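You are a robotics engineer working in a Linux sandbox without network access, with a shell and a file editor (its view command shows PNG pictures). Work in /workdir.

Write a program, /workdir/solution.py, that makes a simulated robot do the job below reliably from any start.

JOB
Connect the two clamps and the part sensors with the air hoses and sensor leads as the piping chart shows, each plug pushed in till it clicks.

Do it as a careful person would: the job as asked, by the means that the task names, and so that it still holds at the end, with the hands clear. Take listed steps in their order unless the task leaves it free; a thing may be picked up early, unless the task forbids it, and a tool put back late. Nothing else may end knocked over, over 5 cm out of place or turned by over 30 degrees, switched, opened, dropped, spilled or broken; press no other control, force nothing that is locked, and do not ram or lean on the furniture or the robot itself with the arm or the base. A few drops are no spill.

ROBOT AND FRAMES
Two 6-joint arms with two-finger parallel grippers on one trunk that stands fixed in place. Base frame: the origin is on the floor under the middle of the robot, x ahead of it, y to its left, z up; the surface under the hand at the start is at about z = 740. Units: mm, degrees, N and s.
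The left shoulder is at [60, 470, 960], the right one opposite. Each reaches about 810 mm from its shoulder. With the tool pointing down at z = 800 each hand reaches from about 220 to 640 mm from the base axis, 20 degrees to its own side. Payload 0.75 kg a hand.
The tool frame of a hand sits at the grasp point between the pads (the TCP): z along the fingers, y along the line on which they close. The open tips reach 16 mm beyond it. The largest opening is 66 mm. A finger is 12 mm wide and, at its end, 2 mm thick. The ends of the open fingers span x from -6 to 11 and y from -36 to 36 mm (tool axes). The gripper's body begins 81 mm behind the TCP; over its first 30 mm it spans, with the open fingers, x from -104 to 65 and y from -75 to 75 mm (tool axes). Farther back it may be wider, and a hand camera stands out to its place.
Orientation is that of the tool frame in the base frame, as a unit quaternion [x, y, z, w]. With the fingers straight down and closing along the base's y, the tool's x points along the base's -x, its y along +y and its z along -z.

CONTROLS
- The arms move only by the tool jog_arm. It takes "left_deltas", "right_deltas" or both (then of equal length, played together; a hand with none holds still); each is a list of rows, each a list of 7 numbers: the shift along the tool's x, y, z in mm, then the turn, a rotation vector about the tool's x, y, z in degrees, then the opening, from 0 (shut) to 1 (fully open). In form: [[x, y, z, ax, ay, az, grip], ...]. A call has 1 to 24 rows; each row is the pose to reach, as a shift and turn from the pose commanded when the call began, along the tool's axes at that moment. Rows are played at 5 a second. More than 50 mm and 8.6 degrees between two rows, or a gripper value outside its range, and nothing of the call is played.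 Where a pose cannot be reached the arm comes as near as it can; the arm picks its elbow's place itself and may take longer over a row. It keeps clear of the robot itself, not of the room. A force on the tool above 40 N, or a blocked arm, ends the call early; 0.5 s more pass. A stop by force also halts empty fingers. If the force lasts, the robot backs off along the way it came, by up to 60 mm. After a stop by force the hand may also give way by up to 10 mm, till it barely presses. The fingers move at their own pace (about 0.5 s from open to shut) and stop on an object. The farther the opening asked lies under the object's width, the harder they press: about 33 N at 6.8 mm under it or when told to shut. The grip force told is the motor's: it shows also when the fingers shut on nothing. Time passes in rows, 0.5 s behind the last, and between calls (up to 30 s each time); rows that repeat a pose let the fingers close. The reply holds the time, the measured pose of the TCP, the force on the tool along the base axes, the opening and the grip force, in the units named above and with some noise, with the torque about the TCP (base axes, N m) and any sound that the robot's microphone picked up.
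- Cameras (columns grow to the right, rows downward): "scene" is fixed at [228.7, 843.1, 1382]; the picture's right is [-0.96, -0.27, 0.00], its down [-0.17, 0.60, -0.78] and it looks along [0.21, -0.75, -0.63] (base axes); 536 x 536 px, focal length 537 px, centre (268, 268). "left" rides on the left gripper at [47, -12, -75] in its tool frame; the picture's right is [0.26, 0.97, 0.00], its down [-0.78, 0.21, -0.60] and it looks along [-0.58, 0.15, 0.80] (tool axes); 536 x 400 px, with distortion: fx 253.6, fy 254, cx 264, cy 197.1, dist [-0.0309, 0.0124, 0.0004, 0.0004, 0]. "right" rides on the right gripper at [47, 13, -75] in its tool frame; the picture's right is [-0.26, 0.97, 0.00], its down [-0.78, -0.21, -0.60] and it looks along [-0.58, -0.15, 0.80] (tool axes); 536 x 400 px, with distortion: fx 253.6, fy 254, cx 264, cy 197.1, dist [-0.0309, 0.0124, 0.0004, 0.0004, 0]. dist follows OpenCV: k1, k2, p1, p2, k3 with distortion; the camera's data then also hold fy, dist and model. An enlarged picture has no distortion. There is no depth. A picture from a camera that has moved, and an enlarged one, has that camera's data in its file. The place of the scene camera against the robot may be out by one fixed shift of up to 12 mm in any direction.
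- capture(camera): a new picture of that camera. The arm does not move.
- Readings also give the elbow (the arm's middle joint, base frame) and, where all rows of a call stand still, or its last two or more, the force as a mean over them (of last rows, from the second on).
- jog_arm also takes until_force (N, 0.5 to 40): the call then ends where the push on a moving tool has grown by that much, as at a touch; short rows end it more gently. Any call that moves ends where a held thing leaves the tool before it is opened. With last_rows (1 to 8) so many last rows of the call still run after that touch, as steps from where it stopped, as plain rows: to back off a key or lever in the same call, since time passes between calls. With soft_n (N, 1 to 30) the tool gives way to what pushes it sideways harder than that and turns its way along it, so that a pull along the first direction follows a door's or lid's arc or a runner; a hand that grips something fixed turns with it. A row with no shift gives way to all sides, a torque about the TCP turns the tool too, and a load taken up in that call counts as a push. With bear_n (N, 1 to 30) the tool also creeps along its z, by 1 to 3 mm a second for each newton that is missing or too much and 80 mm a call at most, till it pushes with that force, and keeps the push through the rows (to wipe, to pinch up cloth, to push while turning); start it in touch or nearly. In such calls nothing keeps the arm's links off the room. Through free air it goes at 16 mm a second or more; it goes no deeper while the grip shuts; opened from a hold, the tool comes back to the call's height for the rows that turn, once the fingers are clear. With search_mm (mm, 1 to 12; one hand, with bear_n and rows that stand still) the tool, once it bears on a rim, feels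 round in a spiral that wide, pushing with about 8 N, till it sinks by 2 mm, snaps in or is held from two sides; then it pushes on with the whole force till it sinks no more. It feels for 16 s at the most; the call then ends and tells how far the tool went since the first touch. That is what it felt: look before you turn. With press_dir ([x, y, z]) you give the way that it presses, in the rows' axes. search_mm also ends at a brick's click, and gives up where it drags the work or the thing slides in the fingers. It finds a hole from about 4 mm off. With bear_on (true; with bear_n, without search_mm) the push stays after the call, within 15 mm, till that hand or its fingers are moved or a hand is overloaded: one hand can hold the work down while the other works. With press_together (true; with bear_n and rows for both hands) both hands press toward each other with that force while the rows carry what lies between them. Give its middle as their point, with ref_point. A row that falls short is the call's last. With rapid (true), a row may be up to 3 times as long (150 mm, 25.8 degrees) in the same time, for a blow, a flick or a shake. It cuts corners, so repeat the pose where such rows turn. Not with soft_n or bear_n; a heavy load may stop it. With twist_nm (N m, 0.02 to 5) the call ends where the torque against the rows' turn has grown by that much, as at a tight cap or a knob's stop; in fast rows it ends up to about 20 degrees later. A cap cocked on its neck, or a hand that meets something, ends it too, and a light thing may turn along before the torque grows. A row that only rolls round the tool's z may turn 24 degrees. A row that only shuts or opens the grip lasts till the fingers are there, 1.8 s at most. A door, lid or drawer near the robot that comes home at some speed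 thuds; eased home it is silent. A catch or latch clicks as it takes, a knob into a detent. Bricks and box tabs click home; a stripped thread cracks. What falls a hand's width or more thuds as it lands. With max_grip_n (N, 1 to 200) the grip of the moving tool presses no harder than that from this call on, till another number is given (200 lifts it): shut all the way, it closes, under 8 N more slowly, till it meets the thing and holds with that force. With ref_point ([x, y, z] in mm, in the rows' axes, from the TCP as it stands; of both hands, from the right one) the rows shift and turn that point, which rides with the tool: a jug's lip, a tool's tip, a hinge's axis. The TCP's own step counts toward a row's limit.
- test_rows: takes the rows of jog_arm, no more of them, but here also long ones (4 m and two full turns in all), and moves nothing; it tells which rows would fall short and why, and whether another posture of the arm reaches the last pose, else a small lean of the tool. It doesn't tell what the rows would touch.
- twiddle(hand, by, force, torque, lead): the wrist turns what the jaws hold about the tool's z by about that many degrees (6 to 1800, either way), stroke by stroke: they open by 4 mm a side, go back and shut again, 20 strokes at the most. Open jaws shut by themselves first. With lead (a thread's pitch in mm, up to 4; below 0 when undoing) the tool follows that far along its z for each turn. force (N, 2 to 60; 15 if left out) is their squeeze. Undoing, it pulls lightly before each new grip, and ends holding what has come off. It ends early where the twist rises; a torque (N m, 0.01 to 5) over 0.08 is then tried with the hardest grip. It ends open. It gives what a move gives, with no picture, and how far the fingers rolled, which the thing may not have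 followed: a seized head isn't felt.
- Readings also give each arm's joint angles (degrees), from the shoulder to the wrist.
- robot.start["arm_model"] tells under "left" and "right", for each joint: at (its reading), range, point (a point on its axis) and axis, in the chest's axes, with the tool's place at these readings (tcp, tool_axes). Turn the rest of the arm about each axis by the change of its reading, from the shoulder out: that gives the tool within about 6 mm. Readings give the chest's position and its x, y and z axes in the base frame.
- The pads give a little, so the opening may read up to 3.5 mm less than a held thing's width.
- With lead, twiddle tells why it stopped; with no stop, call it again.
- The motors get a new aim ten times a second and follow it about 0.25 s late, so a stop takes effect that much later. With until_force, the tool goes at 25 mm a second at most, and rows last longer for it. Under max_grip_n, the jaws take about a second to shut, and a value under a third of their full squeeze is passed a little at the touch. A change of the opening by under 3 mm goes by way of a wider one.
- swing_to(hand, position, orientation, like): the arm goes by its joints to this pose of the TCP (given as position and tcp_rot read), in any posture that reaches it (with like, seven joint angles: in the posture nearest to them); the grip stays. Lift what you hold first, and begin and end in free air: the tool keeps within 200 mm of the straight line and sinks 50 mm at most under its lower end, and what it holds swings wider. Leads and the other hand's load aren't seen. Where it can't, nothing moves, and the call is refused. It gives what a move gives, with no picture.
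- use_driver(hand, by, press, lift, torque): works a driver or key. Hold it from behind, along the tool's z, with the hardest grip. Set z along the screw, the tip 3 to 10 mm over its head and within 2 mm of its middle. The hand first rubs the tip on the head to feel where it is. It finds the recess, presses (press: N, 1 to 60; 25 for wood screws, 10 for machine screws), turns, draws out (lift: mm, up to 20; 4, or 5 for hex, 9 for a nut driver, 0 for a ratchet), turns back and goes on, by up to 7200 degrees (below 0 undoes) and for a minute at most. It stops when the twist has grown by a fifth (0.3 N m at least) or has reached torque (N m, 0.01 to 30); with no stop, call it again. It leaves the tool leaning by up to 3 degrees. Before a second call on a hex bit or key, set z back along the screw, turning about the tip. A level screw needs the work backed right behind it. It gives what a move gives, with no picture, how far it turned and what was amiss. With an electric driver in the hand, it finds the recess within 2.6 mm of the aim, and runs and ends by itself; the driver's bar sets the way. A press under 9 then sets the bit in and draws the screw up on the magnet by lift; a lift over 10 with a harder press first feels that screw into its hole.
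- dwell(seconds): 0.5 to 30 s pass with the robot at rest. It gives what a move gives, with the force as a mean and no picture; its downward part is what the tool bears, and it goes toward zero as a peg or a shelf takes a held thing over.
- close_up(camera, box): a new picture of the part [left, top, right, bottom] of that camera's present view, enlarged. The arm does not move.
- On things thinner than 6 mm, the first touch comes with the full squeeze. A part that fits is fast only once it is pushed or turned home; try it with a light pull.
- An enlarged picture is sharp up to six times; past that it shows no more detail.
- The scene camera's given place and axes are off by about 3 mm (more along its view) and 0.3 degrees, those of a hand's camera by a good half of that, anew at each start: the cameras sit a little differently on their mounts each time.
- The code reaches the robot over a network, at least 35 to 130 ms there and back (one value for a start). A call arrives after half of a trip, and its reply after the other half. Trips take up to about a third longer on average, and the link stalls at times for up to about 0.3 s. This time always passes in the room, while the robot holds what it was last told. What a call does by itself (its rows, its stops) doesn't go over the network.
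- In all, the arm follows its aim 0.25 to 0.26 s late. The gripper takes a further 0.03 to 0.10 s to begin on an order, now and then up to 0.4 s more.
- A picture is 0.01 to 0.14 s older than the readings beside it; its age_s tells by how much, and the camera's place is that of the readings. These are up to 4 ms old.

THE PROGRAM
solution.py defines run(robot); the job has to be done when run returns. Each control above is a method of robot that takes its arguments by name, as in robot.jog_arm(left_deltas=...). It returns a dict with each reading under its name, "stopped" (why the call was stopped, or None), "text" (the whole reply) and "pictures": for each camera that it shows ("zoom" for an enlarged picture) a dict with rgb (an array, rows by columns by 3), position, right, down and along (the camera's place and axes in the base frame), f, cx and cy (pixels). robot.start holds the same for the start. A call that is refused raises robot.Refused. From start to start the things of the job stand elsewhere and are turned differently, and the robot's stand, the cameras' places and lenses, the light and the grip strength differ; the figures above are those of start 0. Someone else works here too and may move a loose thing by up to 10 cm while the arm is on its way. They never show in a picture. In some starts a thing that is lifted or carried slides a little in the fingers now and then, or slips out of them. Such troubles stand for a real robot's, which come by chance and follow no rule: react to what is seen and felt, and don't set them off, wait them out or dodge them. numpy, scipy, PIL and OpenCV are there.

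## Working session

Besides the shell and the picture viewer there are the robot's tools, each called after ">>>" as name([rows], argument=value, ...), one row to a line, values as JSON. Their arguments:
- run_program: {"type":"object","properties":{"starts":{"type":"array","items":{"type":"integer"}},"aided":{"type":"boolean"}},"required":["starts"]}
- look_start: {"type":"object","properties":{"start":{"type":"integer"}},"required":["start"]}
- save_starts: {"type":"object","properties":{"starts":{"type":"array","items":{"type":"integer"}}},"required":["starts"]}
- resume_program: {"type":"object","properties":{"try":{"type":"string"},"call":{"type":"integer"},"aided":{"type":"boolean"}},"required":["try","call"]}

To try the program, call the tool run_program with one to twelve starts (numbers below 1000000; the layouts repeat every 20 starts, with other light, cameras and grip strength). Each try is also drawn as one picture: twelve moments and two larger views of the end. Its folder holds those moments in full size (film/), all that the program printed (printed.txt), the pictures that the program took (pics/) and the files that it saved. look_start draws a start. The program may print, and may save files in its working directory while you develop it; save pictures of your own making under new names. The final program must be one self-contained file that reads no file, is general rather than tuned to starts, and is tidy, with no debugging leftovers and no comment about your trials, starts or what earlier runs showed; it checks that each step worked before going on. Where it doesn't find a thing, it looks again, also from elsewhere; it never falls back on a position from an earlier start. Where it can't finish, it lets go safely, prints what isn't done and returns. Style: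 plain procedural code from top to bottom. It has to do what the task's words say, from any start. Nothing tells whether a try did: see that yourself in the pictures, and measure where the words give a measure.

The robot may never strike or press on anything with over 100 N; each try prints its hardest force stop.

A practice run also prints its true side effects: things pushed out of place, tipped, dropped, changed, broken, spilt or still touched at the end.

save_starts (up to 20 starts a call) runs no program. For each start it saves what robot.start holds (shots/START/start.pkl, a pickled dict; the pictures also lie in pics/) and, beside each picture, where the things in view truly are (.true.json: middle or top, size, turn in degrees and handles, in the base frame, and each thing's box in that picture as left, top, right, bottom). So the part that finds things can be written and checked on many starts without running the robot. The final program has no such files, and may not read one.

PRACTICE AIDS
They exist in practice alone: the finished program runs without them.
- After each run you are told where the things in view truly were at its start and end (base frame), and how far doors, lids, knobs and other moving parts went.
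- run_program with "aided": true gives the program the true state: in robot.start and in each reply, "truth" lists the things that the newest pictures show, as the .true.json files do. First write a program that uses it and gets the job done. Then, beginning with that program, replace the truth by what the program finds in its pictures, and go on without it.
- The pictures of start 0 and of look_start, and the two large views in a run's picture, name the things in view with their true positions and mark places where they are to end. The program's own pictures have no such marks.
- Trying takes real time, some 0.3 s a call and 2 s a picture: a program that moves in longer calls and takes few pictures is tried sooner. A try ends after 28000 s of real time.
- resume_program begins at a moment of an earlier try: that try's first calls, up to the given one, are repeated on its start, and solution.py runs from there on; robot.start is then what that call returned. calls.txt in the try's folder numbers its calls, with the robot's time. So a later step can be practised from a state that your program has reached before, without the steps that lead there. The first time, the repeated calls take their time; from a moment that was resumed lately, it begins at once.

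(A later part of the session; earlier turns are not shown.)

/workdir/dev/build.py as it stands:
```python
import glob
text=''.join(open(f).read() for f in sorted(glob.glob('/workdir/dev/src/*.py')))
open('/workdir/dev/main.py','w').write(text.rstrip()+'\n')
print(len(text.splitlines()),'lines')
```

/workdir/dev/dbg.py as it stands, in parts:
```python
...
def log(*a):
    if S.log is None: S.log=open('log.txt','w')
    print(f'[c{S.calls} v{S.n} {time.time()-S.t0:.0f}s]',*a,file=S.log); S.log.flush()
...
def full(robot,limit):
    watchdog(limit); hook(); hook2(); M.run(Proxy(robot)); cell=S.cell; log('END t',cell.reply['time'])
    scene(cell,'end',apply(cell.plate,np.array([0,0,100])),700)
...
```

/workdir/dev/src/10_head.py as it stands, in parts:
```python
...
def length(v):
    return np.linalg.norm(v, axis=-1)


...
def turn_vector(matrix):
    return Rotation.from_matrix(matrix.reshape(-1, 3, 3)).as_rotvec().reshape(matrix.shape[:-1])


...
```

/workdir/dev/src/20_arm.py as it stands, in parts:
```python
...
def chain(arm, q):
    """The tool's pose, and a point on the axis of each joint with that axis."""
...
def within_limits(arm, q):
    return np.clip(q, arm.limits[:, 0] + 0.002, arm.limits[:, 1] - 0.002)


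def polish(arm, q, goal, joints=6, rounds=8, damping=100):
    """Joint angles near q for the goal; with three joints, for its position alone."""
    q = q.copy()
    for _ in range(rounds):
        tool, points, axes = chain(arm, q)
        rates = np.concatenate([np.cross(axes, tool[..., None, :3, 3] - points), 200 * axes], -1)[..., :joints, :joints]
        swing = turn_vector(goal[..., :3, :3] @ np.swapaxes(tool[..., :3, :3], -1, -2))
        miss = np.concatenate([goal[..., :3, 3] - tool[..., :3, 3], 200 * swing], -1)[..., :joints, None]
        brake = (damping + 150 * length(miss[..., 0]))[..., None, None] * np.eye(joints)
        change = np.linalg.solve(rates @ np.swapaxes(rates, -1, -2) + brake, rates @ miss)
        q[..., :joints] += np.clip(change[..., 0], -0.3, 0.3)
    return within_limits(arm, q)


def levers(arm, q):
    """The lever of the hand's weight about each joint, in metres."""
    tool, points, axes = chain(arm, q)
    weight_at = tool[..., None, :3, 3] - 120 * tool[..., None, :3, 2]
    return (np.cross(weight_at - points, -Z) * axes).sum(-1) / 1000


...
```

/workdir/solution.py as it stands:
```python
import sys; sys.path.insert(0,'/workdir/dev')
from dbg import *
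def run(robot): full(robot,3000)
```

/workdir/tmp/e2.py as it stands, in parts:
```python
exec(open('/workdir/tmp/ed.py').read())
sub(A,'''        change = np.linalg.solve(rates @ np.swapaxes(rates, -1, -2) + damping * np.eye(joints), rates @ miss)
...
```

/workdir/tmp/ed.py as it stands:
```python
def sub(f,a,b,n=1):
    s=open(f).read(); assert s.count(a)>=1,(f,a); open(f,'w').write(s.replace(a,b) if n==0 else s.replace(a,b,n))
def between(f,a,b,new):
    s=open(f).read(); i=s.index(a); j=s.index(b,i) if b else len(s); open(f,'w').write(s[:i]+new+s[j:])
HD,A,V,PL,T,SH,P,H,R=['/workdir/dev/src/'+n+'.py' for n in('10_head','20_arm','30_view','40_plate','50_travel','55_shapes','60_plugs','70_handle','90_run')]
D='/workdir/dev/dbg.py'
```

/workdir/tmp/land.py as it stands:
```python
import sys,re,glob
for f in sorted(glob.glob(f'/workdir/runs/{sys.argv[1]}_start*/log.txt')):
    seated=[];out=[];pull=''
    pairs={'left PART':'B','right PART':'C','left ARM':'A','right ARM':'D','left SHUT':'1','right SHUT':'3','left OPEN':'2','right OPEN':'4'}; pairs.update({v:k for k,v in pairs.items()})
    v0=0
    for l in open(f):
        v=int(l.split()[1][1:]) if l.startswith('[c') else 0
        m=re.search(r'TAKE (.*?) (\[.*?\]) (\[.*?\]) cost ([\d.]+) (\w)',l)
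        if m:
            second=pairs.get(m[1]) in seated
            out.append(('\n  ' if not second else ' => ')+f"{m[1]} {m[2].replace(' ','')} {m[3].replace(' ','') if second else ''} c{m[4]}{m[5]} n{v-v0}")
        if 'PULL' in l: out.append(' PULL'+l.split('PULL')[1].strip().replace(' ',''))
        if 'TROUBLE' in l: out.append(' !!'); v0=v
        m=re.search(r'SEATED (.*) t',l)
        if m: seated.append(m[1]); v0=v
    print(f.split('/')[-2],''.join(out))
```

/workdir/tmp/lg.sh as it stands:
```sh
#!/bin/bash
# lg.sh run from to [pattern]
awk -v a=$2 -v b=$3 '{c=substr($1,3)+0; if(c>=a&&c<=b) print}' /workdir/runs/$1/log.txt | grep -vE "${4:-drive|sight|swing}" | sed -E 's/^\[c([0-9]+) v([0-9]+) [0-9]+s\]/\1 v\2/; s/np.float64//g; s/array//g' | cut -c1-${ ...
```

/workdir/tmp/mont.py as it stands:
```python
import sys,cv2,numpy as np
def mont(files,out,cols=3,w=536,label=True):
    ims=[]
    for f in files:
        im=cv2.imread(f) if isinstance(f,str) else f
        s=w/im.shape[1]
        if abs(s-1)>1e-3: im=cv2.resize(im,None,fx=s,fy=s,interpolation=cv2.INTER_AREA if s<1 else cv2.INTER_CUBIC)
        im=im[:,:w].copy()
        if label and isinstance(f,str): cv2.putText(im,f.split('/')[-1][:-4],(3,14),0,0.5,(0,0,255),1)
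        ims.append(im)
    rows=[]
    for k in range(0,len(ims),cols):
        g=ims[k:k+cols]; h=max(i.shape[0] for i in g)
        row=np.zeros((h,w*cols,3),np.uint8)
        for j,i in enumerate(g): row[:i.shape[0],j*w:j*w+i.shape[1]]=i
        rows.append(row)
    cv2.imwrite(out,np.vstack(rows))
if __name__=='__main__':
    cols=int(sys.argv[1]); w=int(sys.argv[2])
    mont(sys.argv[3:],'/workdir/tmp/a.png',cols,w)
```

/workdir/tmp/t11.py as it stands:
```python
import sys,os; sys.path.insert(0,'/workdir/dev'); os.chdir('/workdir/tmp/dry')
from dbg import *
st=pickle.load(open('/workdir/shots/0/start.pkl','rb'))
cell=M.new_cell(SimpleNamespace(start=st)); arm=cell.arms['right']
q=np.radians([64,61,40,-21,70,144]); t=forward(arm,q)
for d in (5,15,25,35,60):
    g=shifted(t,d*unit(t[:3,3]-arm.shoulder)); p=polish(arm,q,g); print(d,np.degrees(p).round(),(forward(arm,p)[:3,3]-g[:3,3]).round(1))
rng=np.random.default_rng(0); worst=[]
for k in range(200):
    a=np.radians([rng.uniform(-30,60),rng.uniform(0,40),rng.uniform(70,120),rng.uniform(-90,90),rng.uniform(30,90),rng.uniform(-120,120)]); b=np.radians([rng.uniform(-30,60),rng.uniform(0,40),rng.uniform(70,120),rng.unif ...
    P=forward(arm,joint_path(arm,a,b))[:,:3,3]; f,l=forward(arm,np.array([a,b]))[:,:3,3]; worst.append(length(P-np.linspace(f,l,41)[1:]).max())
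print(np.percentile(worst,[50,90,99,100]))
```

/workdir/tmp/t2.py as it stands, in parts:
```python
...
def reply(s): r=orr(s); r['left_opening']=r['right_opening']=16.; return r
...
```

```bash
cd /workdir && python3 - <<'EOF'
exec(open('/workdir/tmp/ed.py').read())
between(A,'def polish','def levers','''def polish(arm, q, goal, joints=6, rounds=8, damping=100):
    """Joint angles near q for the goal, or as near to it as the limits allow; with three joints, for its position."""
    for _ in range(rounds):
        tool, points, axes = chain(arm, q)
        rates = np.concatenate([np.cross(axes, tool[..., None, :3, 3] - points), 200 * axes], -1)[..., :joints]
        swing = turn_vector(goal[..., :3, :3] @ np.swapaxes(tool[..., :3, :3], -1, -2))
        miss = np.concatenate([goal[..., :3, 3] - tool[..., :3, 3], 200 * swing], -1)[..., :joints, None]
        onward = q + 1e-3 * np.sign(rates @ miss)[..., 0]
        rates = rates * ((within_limits(arm, onward) == onward) & (np.arange(6) < joints))[..., None]
        brake = (damping + 150 * length(miss[..., 0]))[..., None, None] * np.eye(6)
        change = np.linalg.solve(rates @ np.swapaxes(rates, -1, -2) + brake, rates @ miss)
        q = within_limits(arm, q + np.clip(change[..., 0], -0.3, 0.3))
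    return q


''')
EOF
python3 dev/build.py && python3 tmp/t11.py && timeout 500 python3 tmp/t2.py 0 | tail -2
```

```text
1709 lines
5 [ 64.  63.  36. -21.  72. 143.] [-0. -0. -0.]
15 [ 64.  69.  26. -20.  76. 141.] [-0. -0. -0.]
25 [ 64.  70.  23. -20.  76. 141.] [-1.9 -3.8  0.2]
35 [ 64.  70.  24. -20.  74. 141.] [-4.1 -8.3  0.6]
60 [ 63.  70.  25. -20.  69. 141.] [-10.1 -20.    2. ]
[0.  0.  0.  0.1]
Not plugged in: 1, 2, 3, 4, A, D, left SHUT, left OPEN, left ARM, right SHUT, right OPEN, right ARM
rows 1205
```

```bash
cd /workdir && python3 - <<'EOF'
exec(open('/workdir/tmp/ed.py').read())
sub(D,"log('END t',cell.reply['time'])","import resource; log('END t',cell.reply['time'],'rss',resource.getrusage(0).ru_maxrss//1024,'cpu',round(time.process_time()))")
EOF
sed -i 's/3000/3600/' solution.py; cat solution.py; df -h /workdir | tail -1; du -sh runs
```

```text
import sys; sys.path.insert(0,'/workdir/dev')
from dbg import *
def run(robot): full(robot,3600)
/dev/vda        252G  6.4G   75G   8% /
4.7G	runs
```

>>> run_program(starts=[21,25,26,29,30,32,35,36,38,39], aided=true)

```text
start 21: the program ran to its end; ended at 909 s after 530 calls; force stops 0; side effects: none; picture: runs/025_start21/film.png
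truly, at the start (base frame, mm): blue air hose middle [300.0, 79.0, 744.0]; blue hose plug middle [314.0, 254.0, 748.0], turned -83.0 degrees; blue hose plug middle [287.0, -95.0, 748.0], turned -122.0 degrees; black air hose middle [351.0, 46.0, 744.0]; black hose plug middle [361.0, 221.0, 748.0], turned -131.0 degrees; black hose plug middle [341.0, -128.0, 748.0], turned -75.0 degrees; yellow sensor lead middle [422.0, 142.0, 744.0]; yellow sensor plug middle [390.0, 318.0, 748.0], turned -115.0 degrees; yellow sensor plug middle [458.0, -34.0, 748.0], turned -77.0 degrees; yellow sensor lead middle [451.0, 51.0, 744.0]; yellow sensor plug middle [459.0, 230.0, 748.0], turned -111.0 degrees; yellow sensor plug middle [442.0, -128.0, 748.0], turned -83.0 degrees; blue air hose middle [300.0, -402.0, 744.0]; blue hose plug middle [308.0, -227.0, 748.0], turned -82.0 degrees; blue hose plug middle [291.0, -577.0, 748.0], turned -121.0 degrees; black air hose middle [359.0, -381.0, 744.0]
truly, at the end (base frame, mm): blue air hose middle [531.0, -40.0, 893.0]; blue hose plug middle [522.0, 7.0, 801.0], turned 114.0 degrees; blue hose plug middle [522.0, -96.0, 801.0], turned -177.0 degrees; black air hose middle [520.0, -37.0, 884.0]; black hose plug middle [522.0, 60.0, 801.0], turned -2.0 degrees; black hose plug middle [522.0, -132.0, 801.0], turned 73.0 degrees; yellow sensor lead middle [617.0, -66.0, 893.0]; yellow sensor plug middle [602.0, 12.0, 803.0], turned -12.0 degrees; yellow sensor plug middle [602.0, -132.0, 803.0], turned 116.0 degrees; yellow sensor lead middle [569.0, 8.0, 880.0]; yellow sensor plug middle [522.0, 115.0, 803.0], turned -16.0 degrees; yellow sensor plug middle [601.0, -96.0, 803.0], turned 130.0 degrees; blue air hose middle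 [516.0, -242.0, 891.0]; blue hose plug middle [522.0, -307.0, 802.0], turned -1.0 degrees; blue hose plug middle [522.0, -168.0, 801.0], turned 57.0 degrees; black air hose middle [516.0, -286.0, 890.0]
All eight lines are connected.

start 25: the program ran to its end; ended at 910 s after 541 calls; force stops 0; side effects: none; picture: runs/025_start25/film.png
truly, at the start (base frame, mm): blue air hose middle [251.0, 210.0, 744.0]; blue hose plug middle [252.0, 385.0, 748.0], turned -79.0 degrees; blue hose plug middle [250.0, 35.0, 748.0], turned -118.0 degrees; black air hose middle [301.0, 236.0, 744.0]; black hose plug middle [303.0, 411.0, 748.0], turned -128.0 degrees; black hose plug middle [299.0, 61.0, 748.0], turned -72.0 degrees; yellow sensor lead middle [353.0, 221.0, 744.0]; yellow sensor plug middle [351.0, 400.0, 748.0], turned -105.0 degrees; yellow sensor plug middle [355.0, 42.0, 748.0], turned -72.0 degrees; yellow sensor lead middle [414.0, 296.0, 744.0]; yellow sensor plug middle [441.0, 472.0, 748.0], turned -122.0 degrees; yellow sensor plug middle [421.0, 118.0, 748.0], turned -101.0 degrees; blue air hose middle [264.0, -226.0, 744.0]; blue hose plug middle [268.0, -51.0, 748.0], turned -80.0 degrees; blue hose plug middle [261.0, -401.0, 748.0], turned -119.0 degrees; black air hose middle [303.0, -222.0, 744.0]
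truly, at the end (base frame, mm): blue air hose middle [478.0, 106.0, 894.0]; blue hose plug middle [472.0, 54.0, 801.0], turned 139.0 degrees; blue hose plug middle [472.0, 157.0, 801.0], turned 154.0 degrees; black air hose middle [468.0, 111.0, 884.0]; black hose plug middle [472.0, 210.0, 801.0], turned -10.0 degrees; black hose plug middle [472.0, 18.0, 801.0], turned 179.0 degrees; yellow sensor lead middle [538.0, 106.0, 888.0]; yellow sensor plug middle [552.0, 18.0, 803.0], turned 64.0 degrees; yellow sensor plug middle [552.0, 162.0, 803.0], turned 171.0 degrees; yellow sensor lead middle [522.0, 162.0, 876.0]; yellow sensor plug middle [552.0, 54.0, 803.0], turned -9.0 degrees; yellow sensor plug middle [472.0, 264.0, 803.0], turned -141.0 degrees; blue air hose middle [467.0, -93.0, 890.0]; blue hose plug middle [472.0, -157.0, 801.0], turned -4.0 degrees; black air hose middle [468.0, -135.0, 890.0]; black hose plug middle [472.0, -210.0, 801.0], turned -2.0 degrees
All eight lines are connected.

start 26: the program ran to its end; ended at 898 s after 543 calls; force stops 0; side effects: none; picture: runs/025_start26/film.png
truly, at the start (base frame, mm): blue air hose middle [247.0, 132.0, 744.0]; blue hose plug middle [252.0, 307.0, 748.0], turned -80.0 degrees; blue hose plug middle [242.0, -43.0, 748.0], turned -120.0 degrees; black air hose middle [353.0, 192.0, 746.0]; black hose plug middle [330.0, 365.0, 748.0], turned -83.0 degrees; black hose plug middle [368.0, 17.0, 748.0], turned 11.0 degrees; yellow sensor lead middle [347.0, 102.0, 744.0]; yellow sensor plug middle [357.0, 280.0, 748.0], turned 94.0 degrees; yellow sensor plug middle [349.0, -77.0, 748.0], turned -62.0 degrees; yellow sensor lead middle [404.0, 127.0, 744.0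]; yellow sensor plug middle [397.0, 306.0, 748.0], turned -103.0 degrees; yellow sensor plug middle [412.0, -52.0, 748.0], turned -71.0 degrees; blue air hose middle [253.0, -355.0, 744.0]; blue hose plug middle [243.0, -181.0, 748.0], turned -75.0 degrees; blue hose plug middle [263.0, -530.0, 748.0], turned -115.0 degrees; black air hose middle [302.0, -340.0, 744.0]
truly, at the end (base frame, mm): blue air hose middle [477.0, 6.0, 894.0]; blue hose plug middle [472.0, -46.0, 801.0], turned 116.0 degrees; blue hose plug middle [472.0, 57.0, 801.0], turned 153.0 degrees; black air hose middle [464.0, 19.0, 883.0]; black hose plug middle [472.0, -81.0, 801.0], turned 85.0 degrees; black hose plug middle [472.0, 110.0, 801.0], turned -170.0 degrees; yellow sensor lead middle [509.0, 65.0, 877.0]; yellow sensor plug middle [552.0, -46.0, 803.0], turned 70.0 degrees; yellow sensor plug middle [472.0, 165.0, 803.0], turned -171.0 degrees; yellow sensor lead middle [566.0, -14.0, 893.0]; yellow sensor plug middle [553.0, 62.0, 803.0], turned -3.0 degrees; yellow sensor plug middle [552.0, -82.0, 803.0], turned 120.0 degrees; blue air hose middle [466.0, -191.0, 891.0]; blue hose plug middle [472.0, -257.0, 801.0], turned 24.0 degrees; blue hose plug middle [472.0, -118.0, 801.0], turned 42.0 degrees; black air hose middle [468.0, -236.0, 890.0]
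All eight lines are connected.

start 29: the program ran to its end; ended at 1007 s after 565 calls; force stops 0; side effects: none; picture: runs/025_start29/film.png
truly, at the start (base frame, mm): blue air hose middle [284.0, 94.0, 744.0]; blue hose plug middle [290.0, 269.0, 748.0], turned -81.0 degrees; blue hose plug middle [277.0, -81.0, 748.0], turned -120.0 degrees; black air hose middle [342.0, 107.0, 744.0]; black hose plug middle [339.0, 282.0, 748.0], turned -126.0 degrees; black hose plug middle [345.0, -68.0, 748.0], turned -71.0 degrees; yellow sensor lead middle [386.0, 113.0, 744.0]; yellow sensor plug middle [378.0, 292.0, 748.0], turned -103.0 degrees; yellow sensor plug middle [395.0, -65.0, 748.0], turned -70.0 degrees; yellow sensor lead middle [460.0, 177.0, 744.0]; yellow sensor plug middle [482.0, 354.0, 748.0], turned 106.0 degrees; yellow sensor plug middle [462.0, -2.0, 748.0], turned 91.0 degrees; blue air hose middle [290.0, -348.0, 744.0]; blue hose plug middle [294.0, -173.0, 748.0], turned -80.0 degrees; blue hose plug middle [286.0, -522.0, 748.0], turned -119.0 degrees; black air hose middle [452.0, -423.0, 746.0]
truly, at the end (base frame, mm): blue air hose middle [524.0, 13.0, 893.0]; blue hose plug middle [522.0, -46.0, 801.0], turned 105.0 degrees; blue hose plug middle [522.0, 57.0, 801.0], turned -179.0 degrees; black air hose middle [515.0, 13.0, 883.0]; black hose plug middle [522.0, 110.0, 802.0], turned 88.0 degrees; black hose plug middle [522.0, -82.0, 801.0], turned -151.0 degrees; yellow sensor lead middle [556.0, 64.0, 871.0]; yellow sensor plug middle [602.0, -46.0, 803.0], turned 2.0 degrees; yellow sensor plug middle [522.0, 165.0, 803.0], turned -168.0 degrees; yellow sensor lead middle [607.0, -14.0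, 894.0]; yellow sensor plug middle [602.0, 62.0, 803.0], turned -1.0 degrees; yellow sensor plug middle [602.0, -82.0, 803.0], turned 91.0 degrees; blue air hose middle [518.0, -194.0, 890.0]; blue hose plug middle [522.0, -257.0, 801.0], turned -1.0 degrees; blue hose plug middle [522.0, -118.0, 801.0], turned 98.0 degrees; black air hose middle [518.0, -234.0, 890.0]
right PART to C: the free end of the line at right PART does not show
All eight lines are connected.

start 30: the program ran to its end; ended at 915 s after 542 calls; force stops 0; side effects: none; picture: runs/025_start30/film.png
truly, at the start (base frame, mm): blue air hose middle [285.0, 162.0, 744.0]; blue hose plug middle [285.0, 337.0, 748.0], turned -79.0 degrees; blue hose plug middle [285.0, -13.0, 748.0], turned -118.0 degrees; black air hose middle [407.0, 251.0, 744.0]; black hose plug middle [403.0, 426.0, 748.0], turned -126.0 degrees; black hose plug middle [411.0, 76.0, 748.0], turned -70.0 degrees; yellow sensor lead middle [381.0, 173.0, 744.0]; yellow sensor plug middle [370.0, 352.0, 748.0], turned -102.0 degrees; yellow sensor plug middle [392.0, -6.0, 748.0], turned -70.0 degrees; yellow sensor lead middle [430.0, 170.0, 744.0]; yellow sensor plug middle [421.0, 349.0, 748.0], turned -103.0 degrees; yellow sensor plug middle [439.0, -9.0, 748.0], turned -70.0 degrees; blue air hose middle [303.0, -294.0, 744.0]; blue hose plug middle [308.0, -119.0, 748.0], turned -81.0 degrees; blue hose plug middle [297.0, -469.0, 748.0], turned -120.0 degrees; black air hose middle [353.0, -272.0, 744.0]
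truly, at the end (base frame, mm): blue air hose middle [530.0, 51.0, 893.0]; blue hose plug middle [522.0, 4.0, 801.0], turned 89.0 degrees; blue hose plug middle [522.0, 107.0, 801.0], turned 180.0 degrees; black air hose middle [516.0, 66.0, 884.0]; black hose plug middle [522.0, -32.0, 801.0], turned 71.0 degrees; black hose plug middle [522.0, 159.0, 801.0], turned 178.0 degrees; yellow sensor lead middle [583.0, 53.0, 889.0]; yellow sensor plug middle [602.0, -32.0, 803.0], turned 127.0 degrees; yellow sensor plug middle [602.0, 112.0, 803.0], turned 171.0 degrees; yellow sensor lead middle [555.0, 118.0, 865.0]; yellow sensor plug middle [601.0, 4.0, 803.0], turned 20.0 degrees; yellow sensor plug middle [522.0, 215.0, 803.0], turned -170.0 degrees; blue air hose middle [521.0, -138.0, 891.0]; blue hose plug middle [522.0, -207.0, 802.0], turned 6.0 degrees; blue hose plug middle [522.0, -68.0, 801.0], turned 43.0 degrees; black air hose middle [522.0, -181.0, 890.0]
All eight lines are connected.

start 32: the program ran to its end; ended at 945 s after 570 calls; force stops 1, the hardest at 40 N; side effects: none; picture: runs/025_start32/film.png
truly, at the start (base frame, mm): blue air hose middle [312.0, 175.0, 744.0]; blue hose plug middle [307.0, 350.0, 748.0], turned -77.0 degrees; blue hose plug middle [316.0, 0.0, 748.0], turned -117.0 degrees; black air hose middle [353.0, 172.0, 744.0]; black hose plug middle [353.0, 347.0, 748.0], turned -126.0 degrees; black hose plug middle [353.0, -3.0, 748.0], turned -74.0 degrees; yellow sensor lead middle [471.0, 236.0, 744.0]; yellow sensor plug middle [485.0, 414.0, 748.0], turned -110.0 degrees; yellow sensor plug middle [456.0, 57.0, 748.0], turned -78.0 degrees; yellow sensor lead middle [427.0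, 218.0, 744.0]; yellow sensor plug middle [437.0, 397.0, 748.0], turned -109.0 degrees; yellow sensor plug middle [418.0, 40.0, 748.0], turned -76.0 degrees; blue air hose middle [316.0, -340.0, 744.0]; blue hose plug middle [310.0, -165.0, 748.0], turned -77.0 degrees; blue hose plug middle [323.0, -515.0, 748.0], turned -116.0 degrees; black air hose middle [278.0, -217.0, 744.0]
truly, at the end (base frame, mm): blue air hose middle [513.0, 61.0, 893.0]; blue hose plug middle [522.0, 4.0, 801.0], turned 125.0 degrees; blue hose plug middle [522.0, 107.0, 801.0], turned -178.0 degrees; black air hose middle [531.0, 60.0, 883.0]; black hose plug middle [522.0, -32.0, 801.0], turned 78.0 degrees; black hose plug middle [522.0, 159.0, 802.0], turned -178.0 degrees; yellow sensor lead middle [575.0, 113.0, 877.0]; yellow sensor plug middle [601.0, 4.0, 803.0], turned -7.0 degrees; yellow sensor plug middle [523.0, 214.0, 803.0], turned -160.0 degrees; yellow sensor lead middle [590.0, 52.0, 891.0]; yellow sensor plug middle [602.0, -32.0, 803.0], turned 70.0 degrees; yellow sensor plug middle [602.0, 112.0, 803.0], turned -180.0 degrees; blue air hose middle [520.0, -141.0, 891.0]; blue hose plug middle [522.0, -207.0, 801.0], turned 4.0 degrees; blue hose plug middle [522.0, -68.0, 801.0], turned 83.0 degrees; black air hose middle [512.0, -187.0, 888.0]
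right SHUT to 3: the right arm was stopped: stopped in row 1 (right hand): the force on the tool passed its limit at 40 N (the readings are from after the stop); the commanded pose is now the measured one
All eight lines are connected.

start 35: the program ran to its end; ended at 927 s after 533 calls; force stops 0; side effects: none; picture: runs/025_start35/film.png
truly, at the start (base frame, mm): blue air hose middle [294.0, 247.0, 744.0]; blue hose plug middle [287.0, 422.0, 748.0], turned -77.0 degrees; blue hose plug middle [300.0, 72.0, 748.0], turned -116.0 degrees; black air hose middle [338.0, 279.0, 744.0]; black hose plug middle [325.0, 454.0, 748.0], turned 151.0 degrees; black hose plug middle [348.0, 104.0, 748.0], turned 71.0 degrees; yellow sensor lead middle [370.0, 284.0, 745.0]; yellow sensor plug middle [382.0, 457.0, 748.0], turned 164.0 degrees; yellow sensor plug middle [433.0, 124.0, 748.0], turned 37.0 degrees; yellow sensor lead middle [398.0, 192.0, 746.0]; yellow sensor plug middle [446.0, 364.0, 748.0], turned -6.0 degrees; yellow sensor plug middle [346.0, 21.0, 748.0], turned -124.0 degrees; blue air hose middle [288.0, -213.0, 744.0]; blue hose plug middle [281.0, -38.0, 748.0], turned -77.0 degrees; blue hose plug middle [295.0, -388.0, 748.0], turned -116.0 degrees; black air hose middle [358.0, -237.0, 744.0]
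truly, at the end (base frame, mm): blue air hose middle [521.0, 160.0, 894.0]; blue hose plug middle [522.0, 104.0, 801.0], turned 122.0 degrees; blue hose plug middle [522.0, 207.0, 802.0], turned 180.0 degrees; black air hose middle [513.0, 169.0, 883.0]; black hose plug middle [522.0, 69.0, 801.0], turned 108.0 degrees; black hose plug middle [522.0, 260.0, 801.0], turned -179.0 degrees; yellow sensor lead middle [561.0, 213.0, 877.0]; yellow sensor plug middle [602.0, 104.0, 803.0], turned 36.0 degrees; yellow sensor plug middle [522.0, 315.0, 804.0], turned -120.0 degrees; yellow sensor lead middle [591.0, 153.0, 892.0]; yellow sensor plug middle [602.0, 68.0, 803.0], turned 57.0 degrees; yellow sensor plug middle [603.0, 212.0, 804.0], turned -169.0 degrees; blue air hose middle [517.0, -44.0, 891.0]; blue hose plug middle [522.0, -107.0, 801.0], turned 26.0 degrees; blue hose plug middle [522.0, 32.0, 801.0], turned 80.0 degrees; black air hose middle [519.0, -85.0, 890.0]
All eight lines are connected.

start 36: the program ran to its end; ended at 899 s after 538 calls; force stops 0; side effects: none; picture: runs/025_start36/film.png
truly, at the start (base frame, mm): blue air hose middle [288.0, 125.0, 744.0]; blue hose plug middle [285.0, 300.0, 748.0], turned -78.0 degrees; blue hose plug middle [291.0, -50.0, 748.0], turned -117.0 degrees; black air hose middle [345.0, 97.0, 744.0]; black hose plug middle [350.0, 272.0, 748.0], turned -129.0 degrees; black hose plug middle [341.0, -78.0, 748.0], turned -73.0 degrees; yellow sensor lead middle [473.0, 214.0, 744.0]; yellow sensor plug middle [472.0, 393.0, 748.0], turned -105.0 degrees; yellow sensor plug middle [474.0, 35.0, 748.0], turned -73.0 degrees; yellow sensor lead middle [436.0, 142.0, 744.0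]; yellow sensor plug middle [444.0, 321.0, 748.0], turned -108.0 degrees; yellow sensor plug middle [427.0, -37.0, 748.0], turned -76.0 degrees; blue air hose middle [289.0, -333.0, 744.0]; blue hose plug middle [282.0, -158.0, 748.0], turned -76.0 degrees; blue hose plug middle [297.0, -508.0, 748.0], turned -116.0 degrees; black air hose middle [353.0, -322.0, 744.0]
truly, at the end (base frame, mm): blue air hose middle [523.0, 14.0, 893.0]; blue hose plug middle [522.0, -46.0, 801.0], turned 102.0 degrees; blue hose plug middle [522.0, 57.0, 801.0], turned -178.0 degrees; black air hose middle [514.0, 13.0, 883.0]; black hose plug middle [521.0, 110.0, 801.0], turned 94.0 degrees; black hose plug middle [522.0, -82.0, 801.0], turned -174.0 degrees; yellow sensor lead middle [604.0, -12.0, 895.0]; yellow sensor plug middle [602.0, 62.0, 803.0], turned 1.0 degrees; yellow sensor plug middle [601.0, -82.0, 803.0], turned 89.0 degrees; yellow sensor lead middle [578.0, 63.0, 873.0]; yellow sensor plug middle [602.0, -46.0, 803.0], turned -18.0 degrees; yellow sensor plug middle [522.0, 165.0, 803.0], turned -169.0 degrees; blue air hose middle [516.0, -192.0, 890.0]; blue hose plug middle [523.0, -257.0, 801.0], turned 3.0 degrees; blue hose plug middle [522.0, -118.0, 801.0], turned 43.0 degrees; black air hose middle [517.0, -236.0, 891.0]
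All eight lines are connected.

start 38: the program ran to its end; ended at 906 s after 541 calls; force stops 1, the hardest at 40 N; side effects: none; picture: runs/025_start38/film.png
truly, at the start (base frame, mm): blue air hose middle [389.0, 282.0, 744.0]; blue hose plug middle [408.0, 456.0, 748.0], turned 90.0 degrees; blue hose plug middle [371.0, 108.0, 748.0], turned 105.0 degrees; black air hose middle [358.0, 150.0, 744.0]; black hose plug middle [360.0, 325.0, 748.0], turned 127.0 degrees; black hose plug middle [358.0, -26.0, 748.0], turned 83.0 degrees; yellow sensor lead middle [467.0, 234.0, 744.0]; yellow sensor plug middle [471.0, 413.0, 748.0], turned -107.0 degrees; yellow sensor plug middle [463.0, 55.0, 748.0], turned -74.0 degrees; yellow sensor lead middle [426.0, 176.0, 744.0]; yellow sensor plug middle [428.0, 355.0, 748.0], turned -106.0 degrees; yellow sensor plug middle [423.0, -3.0, 748.0], turned -74.0 degrees; blue air hose middle [299.0, -264.0, 744.0]; blue hose plug middle [286.0, -90.0, 748.0], turned -75.0 degrees; blue hose plug middle [311.0, -439.0, 748.0], turned -114.0 degrees; black air hose middle [429.0, -349.0, 746.0]
truly, at the end (base frame, mm): blue air hose middle [529.0, 54.0, 893.0]; blue hose plug middle [522.0, 107.0, 801.0], turned 0.0 degrees; blue hose plug middle [522.0, 4.0, 801.0], turned 89.0 degrees; black air hose middle [520.0, 67.0, 884.0]; black hose plug middle [522.0, -32.0, 801.0], turned 94.0 degrees; black hose plug middle [522.0, 160.0, 801.0], turned -178.0 degrees; yellow sensor lead middle [573.0, 113.0, 877.0]; yellow sensor plug middle [602.0, 4.0, 803.0], turned -11.0 degrees; yellow sensor plug middle [523.0, 215.0, 803.0], turned -164.0 degrees; yellow sensor lead middle [588.0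, 58.0, 887.0]; yellow sensor plug middle [602.0, -32.0, 803.0], turned 54.0 degrees; yellow sensor plug middle [602.0, 112.0, 803.0], turned 179.0 degrees; blue air hose middle [521.0, -140.0, 891.0]; blue hose plug middle [522.0, -207.0, 802.0], turned 12.0 degrees; blue hose plug middle [522.0, -68.0, 801.0], turned 75.0 degrees; black air hose middle [527.0, -180.0, 889.0]
right OPEN to 4: the right arm was stopped: stopped in row 1 (right hand): the force on the tool passed its limit at 40 N (the readings are from after the stop); the commanded pose is now the measured one
All eight lines are connected.

start 39: the program ran to its end; ended at 1094 s after 587 calls; force stops 0; side effects: none; picture: runs/025_start39/film.png
truly, at the start (base frame, mm): blue air hose middle [245.0, 109.0, 744.0]; blue hose plug middle [230.0, 284.0, 748.0], turned -74.0 degrees; blue hose plug middle [260.0, -65.0, 748.0], turned -113.0 degrees; black air hose middle [307.0, 107.0, 744.0]; black hose plug middle [306.0, 282.0, 748.0], turned -127.0 degrees; black hose plug middle [307.0, -68.0, 748.0], turned -72.0 degrees; yellow sensor lead middle [344.0, 71.0, 744.0]; yellow sensor plug middle [344.0, 250.0, 748.0], turned -106.0 degrees; yellow sensor plug middle [344.0, -108.0, 748.0], turned -73.0 degrees; yellow sensor lead middle [406.0, 58.0, 744.0]; yellow sensor plug middle [432.0, 236.0, 748.0], turned -114.0 degrees; yellow sensor plug middle [380.0, -119.0, 748.0], turned -81.0 degrees; blue air hose middle [255.0, -416.0, 744.0]; blue hose plug middle [253.0, -241.0, 748.0], turned -78.0 degrees; blue hose plug middle [257.0, -591.0, 748.0], turned -117.0 degrees; black air hose middle [280.0, -323.0, 744.0]
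truly, at the end (base frame, mm): blue air hose middle [481.0, -43.0, 893.0]; blue hose plug middle [472.0, 7.0, 801.0], turned 28.0 degrees; black air hose middle [475.0, -36.0, 884.0]; black hose plug middle [472.0, 60.0, 801.0], turned 10.0 degrees; black hose plug middle [472.0, -132.0, 801.0], turned -178.0 degrees; yellow sensor lead middle [557.0, -66.0, 894.0]; yellow sensor plug middle [552.0, 12.0, 803.0], turned -15.0 degrees; yellow sensor plug middle [552.0, -132.0, 803.0], turned 94.0 degrees; yellow sensor lead middle [521.0, 7.0, 878.0]; yellow sensor plug middle [472.0, 115.0, 804.0], turned -18.0 degrees; blue air hose middle [470.0, -241.0, 891.0]; blue hose plug middle [472.0, -307.0, 801.0], turned 13.0 degrees; blue hose plug middle [472.0, -168.0, 801.0], turned 74.0 degrees; black air hose middle [470.0, -285.0, 891.0]; black hose plug middle [472.0, -360.0, 802.0], turned 5.0 degrees; black hose plug middle [472.0, -204.0, 802.0], turned 95.0 degrees
left OPEN to 2: the free end of the line at 2 does not show
All eight lines are connected.
```

```bash
cd /workdir; cp -r dev/src dev/src_025 2>/dev/null; for s in 21 25 26 29 30 32 35 36 38 39; do echo == $s; grep -E "TROUBLE|END|CHECK.* True" runs/025_start$s/log.txt | cut -c1-160; done; python3 tmp/land.py 025 | grep -E "start|!!|n[5-9]|n1[0-24-9]"
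```

```text
== 21
[c529 v119 1349s] END t 909.1 rss 199 cpu 87
== 25
[c540 v124 1379s] END t 910.1 rss 224 cpu 115
== 26
[c542 v125 1368s] END t 897.7 rss 203 cpu 97
== 29
[c138 v42 465s] TROUBLE NotFound('the free end of the line at right PART does not show')
[c564 v135 1517s] END t 1006.6 rss 243 cpu 178
== 30
[c541 v124 1376s] END t 915.1 rss 213 cpu 96
== 32
[c343 v83 884s] TROUBLE Trouble('the right arm was stopped: stopped in row 1 (right hand): the force on the tool passed its limit at 40 N (the readings are from
[c569 v132 1397s] END t 944.5 rss 210 cpu 98
== 35
[c532 v122 1421s] END t 926.5 rss 204 cpu 85
== 36
[c537 v126 1326s] END t 898.8 rss 194 cpu 96
== 38
[c462 v107 1153s] TROUBLE Trouble('the right arm was stopped: stopped in row 1 (right hand): the force on the tool passed its limit at 40 N (the readings are fr
[c540 v126 1344s] END t 906.4 rss 196 cpu 97
== 39
[c474 v112 1348s] TROUBLE NotFound('the free end of the line at 2 does not show')
[c586 v141 1640s] END t 1093.6 rss 279 cpu 209
025_start21 
025_start25 
  left OPEN [-208,421,10]  c1.6l n3 PULL[-230,15,9] => 2 [-83,-29,12] [-0.3,-0.73,-0.62] c13.4l n7
025_start26 
025_start29 
  right PART [-192,-57,8]  c1.9r n3 !! => C [-130,-374,11] [-0.72,-0.6,-0.36] c2.4r n3
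025_start30 
025_start32 
  right SHUT [-252,-104,9]  c1.9r n3 !!
025_start35 
025_start36 
  right PART [-192,-44,10]  c2.2r n8 => C [-123,-380,8] [-0.6,-0.75,-0.28] c2.0r n2
025_start38 
  right OPEN [-97,-104,12]  c2.2r n3 !!
025_start39 
  2 [-205,72,11]  c3.0r n3 !! => left OPEN [-84,249,17] [-0.17,0.76,-0.62] c9.1l n7
```

```bash
cd /workdir && tmp/lg.sh 025_start32 328 348 'sight|offer|LINES| w [0-9.]+ (to|mate)' 210; echo ....; tmp/lg.sh 025_start38 447 466 'sight|offer|LINES| w [0-9.]+ (to|mate)' 210
```

```text
329 v79   drive left [431.0, 5.0, 855.0] len 86 err [2.3, 2.9, -0.7] dq [0.22, 0.15, 0.08, 0.38, 0.37, -0.1] q [-66.0, 45.0, 79.0, 72.0, 53.0, -110.0] F [4.5, -8.4, -2.8]
330 v79   drive left [300.0, 500.0, 1110.0] len 571 err [-3.8, -0.0, -3.1] dq [0.01, -0.78, 1.23, 0.12, -0.42, -0.2] q [7.0, -22.0, 103.0, 0.0, 99.0, 7.0] F [0.4, -1.4, -2.8]
331 v79   drive right [338.0, -263.0, 1000.0] len 267 err [-2.8, 0.6, -1.4] dq [0.22, -0.16, 0.44, 0.42, -0.15, 0.37] q [50.0, 16.0, 89.0, -24.0, 105.0, -40.0] F [-4.2, -4.9, -1.6]
333 v80   drive right [338.0, -423.0, 1000.0] len 161 err [3.5, -1.3, 3.6] dq [-0.23, 0.08, -0.74, -0.42, 0.19, -0.19] q [22.0, -9.0, 113.0, -19.0, 83.0, -64.0] F [5.0, 2.4, 1.4]
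335 v81   drive right [398.0, -343.0, 1000.0] len 99 err [-0.2, 1.9, -1.8] dq [0.21, 0.19, 0.08, 0.08, -0.27, -0.08] q [40.0, 4.0, 106.0, -38.0, 81.0, -70.0] F [-3.4, -3.8, -0.9]
336 v82 TAKE right SHUT [-252, -104, 9] [-0.02, 1.0, 0.0] cost 1.9 right 56.0 [0.0, -0.0, 1.0] t 585.5
339 v82   drive right [305.0, -203.0, 791.0] len 265 err [0.0, 0.1, -0.1] dq [-0.04, 0.06, -0.06, -0.08, 0.12, 0.15] q [32.0, 19.0, 134.0, 76.0, 30.0, 52.0] F [-1.3, -2.0, 2.4]
340 v83   near (([-1.3, -0.9, -0.1]), 1) 0.2s
340 v83   room 23.0
341 v83   drive right [304.0, -189.0, 769.0] len 26 err [-2.1, -0.8, -1.2] dq [0.14, 0.02, 0.48, 1.05, -0.21, -1.11] q [35.0, 24.0, 132.0, 83.0, 28.0, 46.0] F [-3.0, -2.5, 2.2]
342 v83   drive right [304.0, -179.0, 754.0] len 18 err [0.2, -2.2, 2.1] dq [-0.39, -0.47, 0.15, -1.4, 0.24, 0.75] q [36.0, 27.0, 130.0, 85.0, 28.0, 44.0] F [-5.0, -9.4, 10.5]
343 v83   reply jog_arm stopped in row 1 (right hand): the force on the tool passed its limit at 40 N (the readings are from after the stop); the commanded pose is now the measured one | heard None []
343 v83 TROUBLE Trouble('the right arm was stopped: stopped in row 1 (right hand): the force on the tool passed its limit at 40 N (the readings are from after the stop); the commanded pose is now the measured o
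345 v83   swing right [35.0, 27.0, 129.0, 84.0, 28.0, 42.0] dq [0.2, 0.8, 0.4, -0.1, -0.1, -0.2]
347 v83   drive right [305.0, -204.0, 794.0] len 45 err [3.0, -0.6, 1.7] dq [-0.41, -0.09, -0.48, -1.14, 0.37, 0.77] q [31.0, 19.0, 133.0, 71.0, 31.0, 55.0] F [3.7, 3.3, -4.4]
348 v83   drive right [364.0, -264.0, 1000.0] len 220 err [-0.1, -0.5, -2.7] dq [-0.04, 0.15, 0.35, 0.06, -0.34, -0.21] q [15.0, -5.0, 116.0, 41.0, 64.0, 88.0] F [-5.1, -0.6, -1.3]
....
448 v103   swing left [-36.0, -19.0, 133.0, -66.0, 6.0, 56.0] dq [-0.3, 1.1, 0.1, -0.7, -0.1, 0.7]
449 v103   drive left [300.0, 500.0, 1110.0] len 606 err [-0.4, 0.4, -0.5] dq [-0.07, -0.16, 0.22, 0.23, -0.18, -0.06] q [7.0, -22.0, 102.0, 0.0, 99.0, 7.0] F [-4.8, -0.8, -4.8]
450 v103   drive right [330.0, -293.0, 1000.0] len 241 err [0.7, -0.3, 0.5] dq [-0.07, -0.0, -0.09, -0.1, 0.03, -0.48] q [48.0, 11.0, 95.0, -25.0, 102.0, -41.0] F [-2.9, -5.0, -0.8]
452 v104   drive right [330.0, -453.0, 1000.0] len 160 err [-0.4, 1.2, -0.4] dq [-0.09, -0.11, 0.07, 0.5, -0.17, -0.4] q [17.0, -13.0, 118.0, -19.0, 81.0, -69.0] F [4.9, 2.5, 1.4]
454 v105   drive right [390.0, -213.0, 1000.0] len 246 err [0.4, 0.2, 0.3] dq [0.18, 0.23, -0.15, -0.53, 0.28, 0.54] q [54.0, 20.0, 82.0, -35.0, 94.0, -63.0] F [-5.7, -6.4, -1.9]
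455 v106 TAKE right OPEN [-97, -104, 12] [0.28, 0.95, 0.16] cost 2.2 right 56.0 [-0.15, -0.13, 0.98] t 764.6
458 v106   drive right [445.0, -207.0, 786.0] len 221 err [0.6, -0.3, -0.3] dq [0.0, 0.05, -0.07, 0.02, -0.18, -0.0] q [22.0, 31.0, 119.0, 97.0, 29.0, 39.0] F [-3.9, -2.0, 3.2]
459 v107   near (([ 3.5,  1.2, -3.1]), 9) 0.2s
459 v107   room 23.0
460 v107   drive right [456.0, -185.0, 769.0] len 29 err [-0.2, -0.2, -0.8] dq [0.04, 0.08, 0.03, 0.11, -0.15, 0.05] q [28.0, 34.0, 111.0, 73.0, 20.0, 68.0] F [-4.7, -3.3, 1.8]
461 v107   drive right [460.0, -176.0, 755.0] len 17 err [0.5, -2.2, 3.9] dq [-0.37, -0.66, 0.45, 0.22, 0.28, -0.52] q [28.0, 36.0, 109.0, 75.0, 20.0, 65.0] F [-9.8, -10.1, 14.2]
462 v107   reply jog_arm stopped in row 1 (right hand): the force on the tool passed its limit at 40 N (the readings are from after the stop); the commanded pose is now the measured one | heard None []
462 v107 TROUBLE Trouble('the right arm was stopped: stopped in row 1 (right hand): the force on the tool passed its limit at 40 N (the readings are from after the stop); the commanded pose is now the measured 
464 v107   swing right [27.0, 35.0, 108.0, 78.0, 20.0, 68.0] dq [-0.2, 1.1, 0.3, 0.4, -0.4, -0.1]
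466 v107   drive right [450.0, -198.0, 796.0] len 45 err [-1.4, -0.0, 0.5] dq [-0.07, -0.15, 0.25, 0.52, 0.32, -0.58] q [26.0, 28.0, 114.0, 70.0, 22.0, 69.0] F [3.7, 2.6, -4.2]
```

```bash
cd /workdir && tmp/lg.sh 025_start29 112 150 'sight|swing|offer|inch|bear|held|socket|drive' 130; ls runs/025_start29/s01*.png runs/025_start39/s04*.png
```

```text
119 v33 LINES yellow [32, 33] 1.8s
119 v33      0  0.67 S [-130, -373, 11] [-0.71, -0.58, -0.41] w 9.5 to [-136, -289, 161]
119 v33      1  0.6 S [-69, -448, 12] [0.13, -0.99, 0.04] w 13.4 to [-141, -201, 112]
119 v33      2  0.27 - [-6, -84, 111] [-0.22, -0.56, -0.8] w 6.2 to [102, 160, 0]
119 v33      3 right PART 1.0 - [40, -162, 52] [-0.0, -0.0, -1.0] w 7.6 to [-55, -326, 62]
121 v34 LINES yellow [32, 33, 34] 2.8s
121 v34      0  0.67 S [-130, -373, 11] [-0.71, -0.58, -0.41] w 8.5 to [-130, -55, 0]
121 v34      1  0.52 S [-65, -449, 10] [0.19, -0.98, 0.05] w 12.7 to [-116, -108, 27]
121 v34      2 right PART 1.0 - [40, -162, 52] [-0.0, -0.0, -1.0] w 3.2 to [-27, -299, 3]
123 v35 LINES yellow [32, 33, 34, 35] 6.0s
123 v35      0  0.68 S [-130, -374, 10] [-0.72, -0.59, -0.37] w 7.8 to [-122, -64, 0]
123 v35      1  0.62 S [-123, -71, 9] [-0.14, 0.99, -0.01] w 23.0 mate 2
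123 v35      2  0.52 S [-65, -449, 10] [0.2, -0.98, 0.02] w 23.0 mate 1
123 v35      3  0.4 - [-165, 24, 11] [-0.27, -0.56, -0.78] w 4.2 to [-172, 340, 23]
123 v35      4 right PART 1.0 - [40, -162, 52] [-0.0, -0.0, -1.0] w 3.7 to [-105, -354, 20]
127 v37 LINES yellow [32, 33, 34, 35, 36, 37] 10.9s
127 v37      0  0.66 S [-130, -373, 11] [-0.74, -0.57, -0.36] w 7.3 to [-125, -55, 0]
127 v37      1  0.58 S [-165, 22, 7] [0.08, -1.0, 0.0] w 5.9 to [-182, 356, 15]
127 v37      2  0.51 S [-68, -450, 8] [0.11, -0.99, 0.06] w 21.4 mate 3
127 v37      3  0.47 S [-124, -70, 9] [-0.11, 0.99, 0.07] w 21.4 mate 2
127 v37      4  0.28 S [-73, -352, 8] [0.91, 0.07, -0.4] w 2.3 to [44, -168, 116]
127 v37      5  0.25 S [42, 18, 41] [-0.13, -0.81, -0.57] w 3.1 to [64, 326, 3]
127 v37      6 right PART 1.0 - [40, -162, 52] [-0.0, -0.0, -1.0] w 4.6 to [-107, -354, 23]
129 v38 LINES yellow [32, 33, 34, 35, 36, 37, 38] 12.9s
129 v38      0  0.63 S [-130, -372, 11] [-0.74, -0.56, -0.38] w 7.7 to [-122, -63, 0]
129 v38      1  0.58 S [-165, 22, 7] [0.08, -1.0, 0.0] w 6.0 to [-181, 362, 9]
129 v38      2  0.51 S [-68, -450, 8] [0.12, -0.99, 0.05] w 21.1 mate 3
129 v38      3  0.47 S [-124, -70, 9] [-0.11, 0.99, 0.08] w 21.1 mate 2
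129 v38      4 right PART 1.0 - [40, -162, 52] [-0.0, -0.0, -1.0] w 4.1 to [-106, -353, 25]
131 v39 LINES yellow [32, 33, 34, 35, 36, 37, 38, 39] 15.3s
131 v39      0  0.61 S [-130, -372, 11] [-0.73, -0.56, -0.38] w 7.2 to [-124, -63, 0]
131 v39      1  0.58 S [-165, 22, 7] [0.08, -1.0, 0.0] w 5.9 to [-178, 361, 15]
131 v39      2  0.51 S [-68, -450, 8] [0.11, -0.99, 0.06] w 20.9 mate 3
131 v39      3  0.47 S [-124, -70, 9] [-0.11, 0.99, 0.08] w 20.9 mate 2
131 v39      4  0.25 S [41, 18, 40] [-0.12, -0.8, -0.58] w 3.5 to [66, 332, 3]
131 v39      5 right PART 1.0 - [40, -162, 52] [-0.0, -0.0, -1.0] w 3.2 to [-105, -352, 21]
136 v41 LINES yellow [32, 33, 34, 35, 36, 37, 38, 39, 40, 41] 19.9s
136 v41      0  0.68 S [-165, 21, 8] [0.09, -1.0, 0.01] w 6.5 to [-179, 356, 13]
136 v41      1  0.62 S [-130, -372, 11] [-0.73, -0.57, -0.39] w 7.3 to [-129, -56, 0]
136 v41      2  0.57 S [-124, -70, 9] [-0.08, 1.0, 0.06] w 20.8 mate 3
136 v41      3  0.54 S [-68, -450, 8] [0.12, -0.99, 0.01] w 20.8 mate 2
136 v41      4 right PART 1.0 - [40, -162, 52] [-0.0, -0.0, -1.0] w 3.2 to [-106, -352, 26]
138 v42 LINES yellow [32, 33, 34, 35, 36, 37, 38, 39, 40, 41, 42] 18.6s
138 v42      0  0.68 S [-165, 21, 8] [0.09, -1.0, 0.01] w 6.5 to [-179, 356, 13]
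138 v42      1  0.62 S [-130, -372, 11] [-0.72, -0.57, -0.4] w 7.6 to [-124, -54, 1]
138 v42      2  0.57 S [-124, -70, 9] [-0.08, 1.0, 0.06] w 21.0 mate 3
138 v42      3  0.49 S [-68, -450, 8] [0.11, -0.99, 0.03] w 21.0 mate 2
138 v42      4 right PART 1.0 - [40, -162, 52] [-0.0, -0.0, -1.0] w 3.2 to [-106, -352, 25]
138 v42 TROUBLE NotFound('the free end of the line at right PART does not show')
144 v44 LINES yellow [43, 44] 2.5s
144 v44      0  0.65 S [-130, -373, 10] [-0.72, -0.57, -0.4] w 8.3 to [-157, -231, 169]
144 v44      1  0.43 - [26, -18, 71] [-0.34, -0.91, -0.23] w 8.1 to [111, 290, 13]
144 v44      2  0.41 - [-165, 22, 8] [-0.01, -0.95, -0.32] w 1.9 to [-213, 363, 7]
144 v44      3  0.4 - [-125, -69, 8] [-0.21, 0.97, -0.09] w 7.4 to [-83, -308, 94]
144 v44      4  0.3 - [49, -138, 10] [-0.55, -0.5, -0.67] w -0.3 to [301, 69, 31]
144 v44      5  0.28 - [-75, -348, 12] [0.68, 0.09, -0.73] w 0.4 to [-118, -614, 138]
144 v44      6 right PART 1.0 - [40, -162, 52] [-0.0, -0.0, -1.0] w 8.7 to [-30, -327, 9]
147 v45 LINES yellow [43, 44, 45] 3.6s
147 v45      0  0.73 - [-66, -450, 9] [0.09, -1.0, -0.0] w 10.5 to [-113, -113, 38]
147 v45      1  0.63 S [-130, -374, 11] [-0.72, -0.6, -0.36] w 16.4 mate 4
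147 v45      2  0.41 - [-165, 22, 8] [-0.01, -0.95, -0.32] w 1.9 to [-191, 366, 20]
147 v45      3  0.3 - [48, -138, 10] [-0.55, -0.5, -0.67] w 5.2 to [-49, -317, 61]
147 v45      4 right PART 1.0 - [40, -162, 52] [-0.0, -0.0, -1.0] w 16.4 mate 1
147 v45 TAKE C [-130, -374, 11] [-0.72, -0.6, -0.36] cost 2.4 right 62.0 [-0.28, -0.23, 0.93] t 346.8
runs/025_start29/s0139_trouble.png
runs/025_start29/s0148_take.png
runs/025_start29/s0183_take.png
runs/025_start39/s0419_take.png
runs/025_start39/s0475_trouble.png
runs/025_start39/s0492_take.png
```

```bash
cd /workdir && cat tmp/t8.py | head -50; V=1 timeout 200 python3 tmp/t8.py 3 025_start29:32,33,34,35,36,37:yellow | tail -8
```

```text
import sys,glob; sys.path.insert(0,'/workdir/dev'); sys.path.insert(0,'/workdir/tmp')
from dbg import *
from mont import mont
def mkcell(views,r):
    v=views[-1]; P=v.plate; st=pickle.load(open(f'/workdir/shots/{int(r.split("start")[1])%20}/start.pkl','rb'))
    cell=new_cell(SimpleNamespace(start=st)); cell.plate=P; cell.place=np.r_[P[:3,3],np.arctan2(P[1,0],P[0,0])]; cell.seated=list(getattr(v,'seated',[])); return cell
ims=[]
loc=lambda p:None if p is None else apply(inverse(cell.plate),p).round().astype(int).tolist()
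for a in sys.argv[2:]:
    r,ns,*cs=a.split(':'); views=[load(f'runs/{r}/v{int(n):03d}.pkl') for n in ns.split(',')]; cell=mkcell(views,r)
    out=[v.rgb[:,:,::-1].astype(np.uint8).copy() for v in views]
    print(a,[getattr(v,'rims',0) for v in views],cell.seated[-2:])
    found=[]; fl=M.find_lines
    def fl2(*a): e=fl(*a); found.append(e); return e
    M.find_lines=fl2
    for c in cs or ['yellow']:
        if c.isdigit():
            t=time.time()
            for x in sorted(line_offers(cell,views,CHART[int(c)],[]),key=lambda o:o.cost)[:3]: print('   offer',round(x.cost,1),x.plug.colour,loc(x.plug.point),x.socket,round(x.grip.cost,1),loc(x.spot),loc(x.rest),f'{time.time()-t:.1f}s')
        else: fl2(cell,views,c,0.25)
    M.find_lines=fl
    for ends in found:
        ix=lambda e:[id(x) for x in ends].index(id(e))
        if not cs or not cs[0].isdigit() or os.environ.get('V'):
          for k,p in enumerate(ends): print('   ',k,p.colour[:3],p.socket or '',round(p.score,2),'S' if p.sure else '-',loc(p.point),p.axis.round(2).tolist(),'w',round(p.worth,1),*(('to',loc(p.course[-1])) if p.mate is None else ('mate',ix(p.mate))))
        for v,im in zip(views,out):
            for k,p in enumerate(ends):
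                cv2.polylines(im,[project(v,p.course).round().astype(np.int32)],False,(0,0,255) if p.mate else (255,0,255),1)
                s=project(v,np.array([p.point+10*p.axis,p.point-28*p.axis])).round().astype(int).tolist()
                cv2.line(im,s[0],s[1],(0,255,0),1); cv2.putText(im,f'{k}',(s[0][0]+6,s[0][1]),0,0.5,(0,0,255),1)
    for v,im in zip(views,out): cv2.putText(im,f'{r[-2:]} {v.name} {v.armname[0]}',(3,14),0,0.5,(0,0,255),1)
    ims+=out
mont(ims,'tmp/a.png',int(sys.argv[1]),480)
025_start29:32,33,34,35,36,37:yellow [118, 373, 367, 414, 97, 344] ['B', 'right PART']
    0 yel  0.66 S [-130, -373, 11] [-0.74, -0.57, -0.36] w 7.3 to [-125, -55, 0]
    1 yel  0.58 S [-165, 22, 7] [0.08, -1.0, 0.0] w 5.9 to [-182, 356, 15]
    2 yel  0.51 S [-68, -450, 8] [0.11, -0.99, 0.06] w 21.4 mate 3
    3 yel  0.47 S [-124, -70, 9] [-0.11, 0.99, 0.07] w 21.4 mate 2
    4 yel  0.28 S [-73, -352, 8] [0.91, 0.07, -0.4] w 2.3 to [44, -168, 116]
    5 yel  0.25 S [42, 18, 41] [-0.13, -0.81, -0.57] w 3.1 to [64, 326, 3]
    6 yel right PART 1.0 - [40, -162, 52] [-0.0, -0.0, -1.0] w 4.6 to [-107, -354, 23]
```

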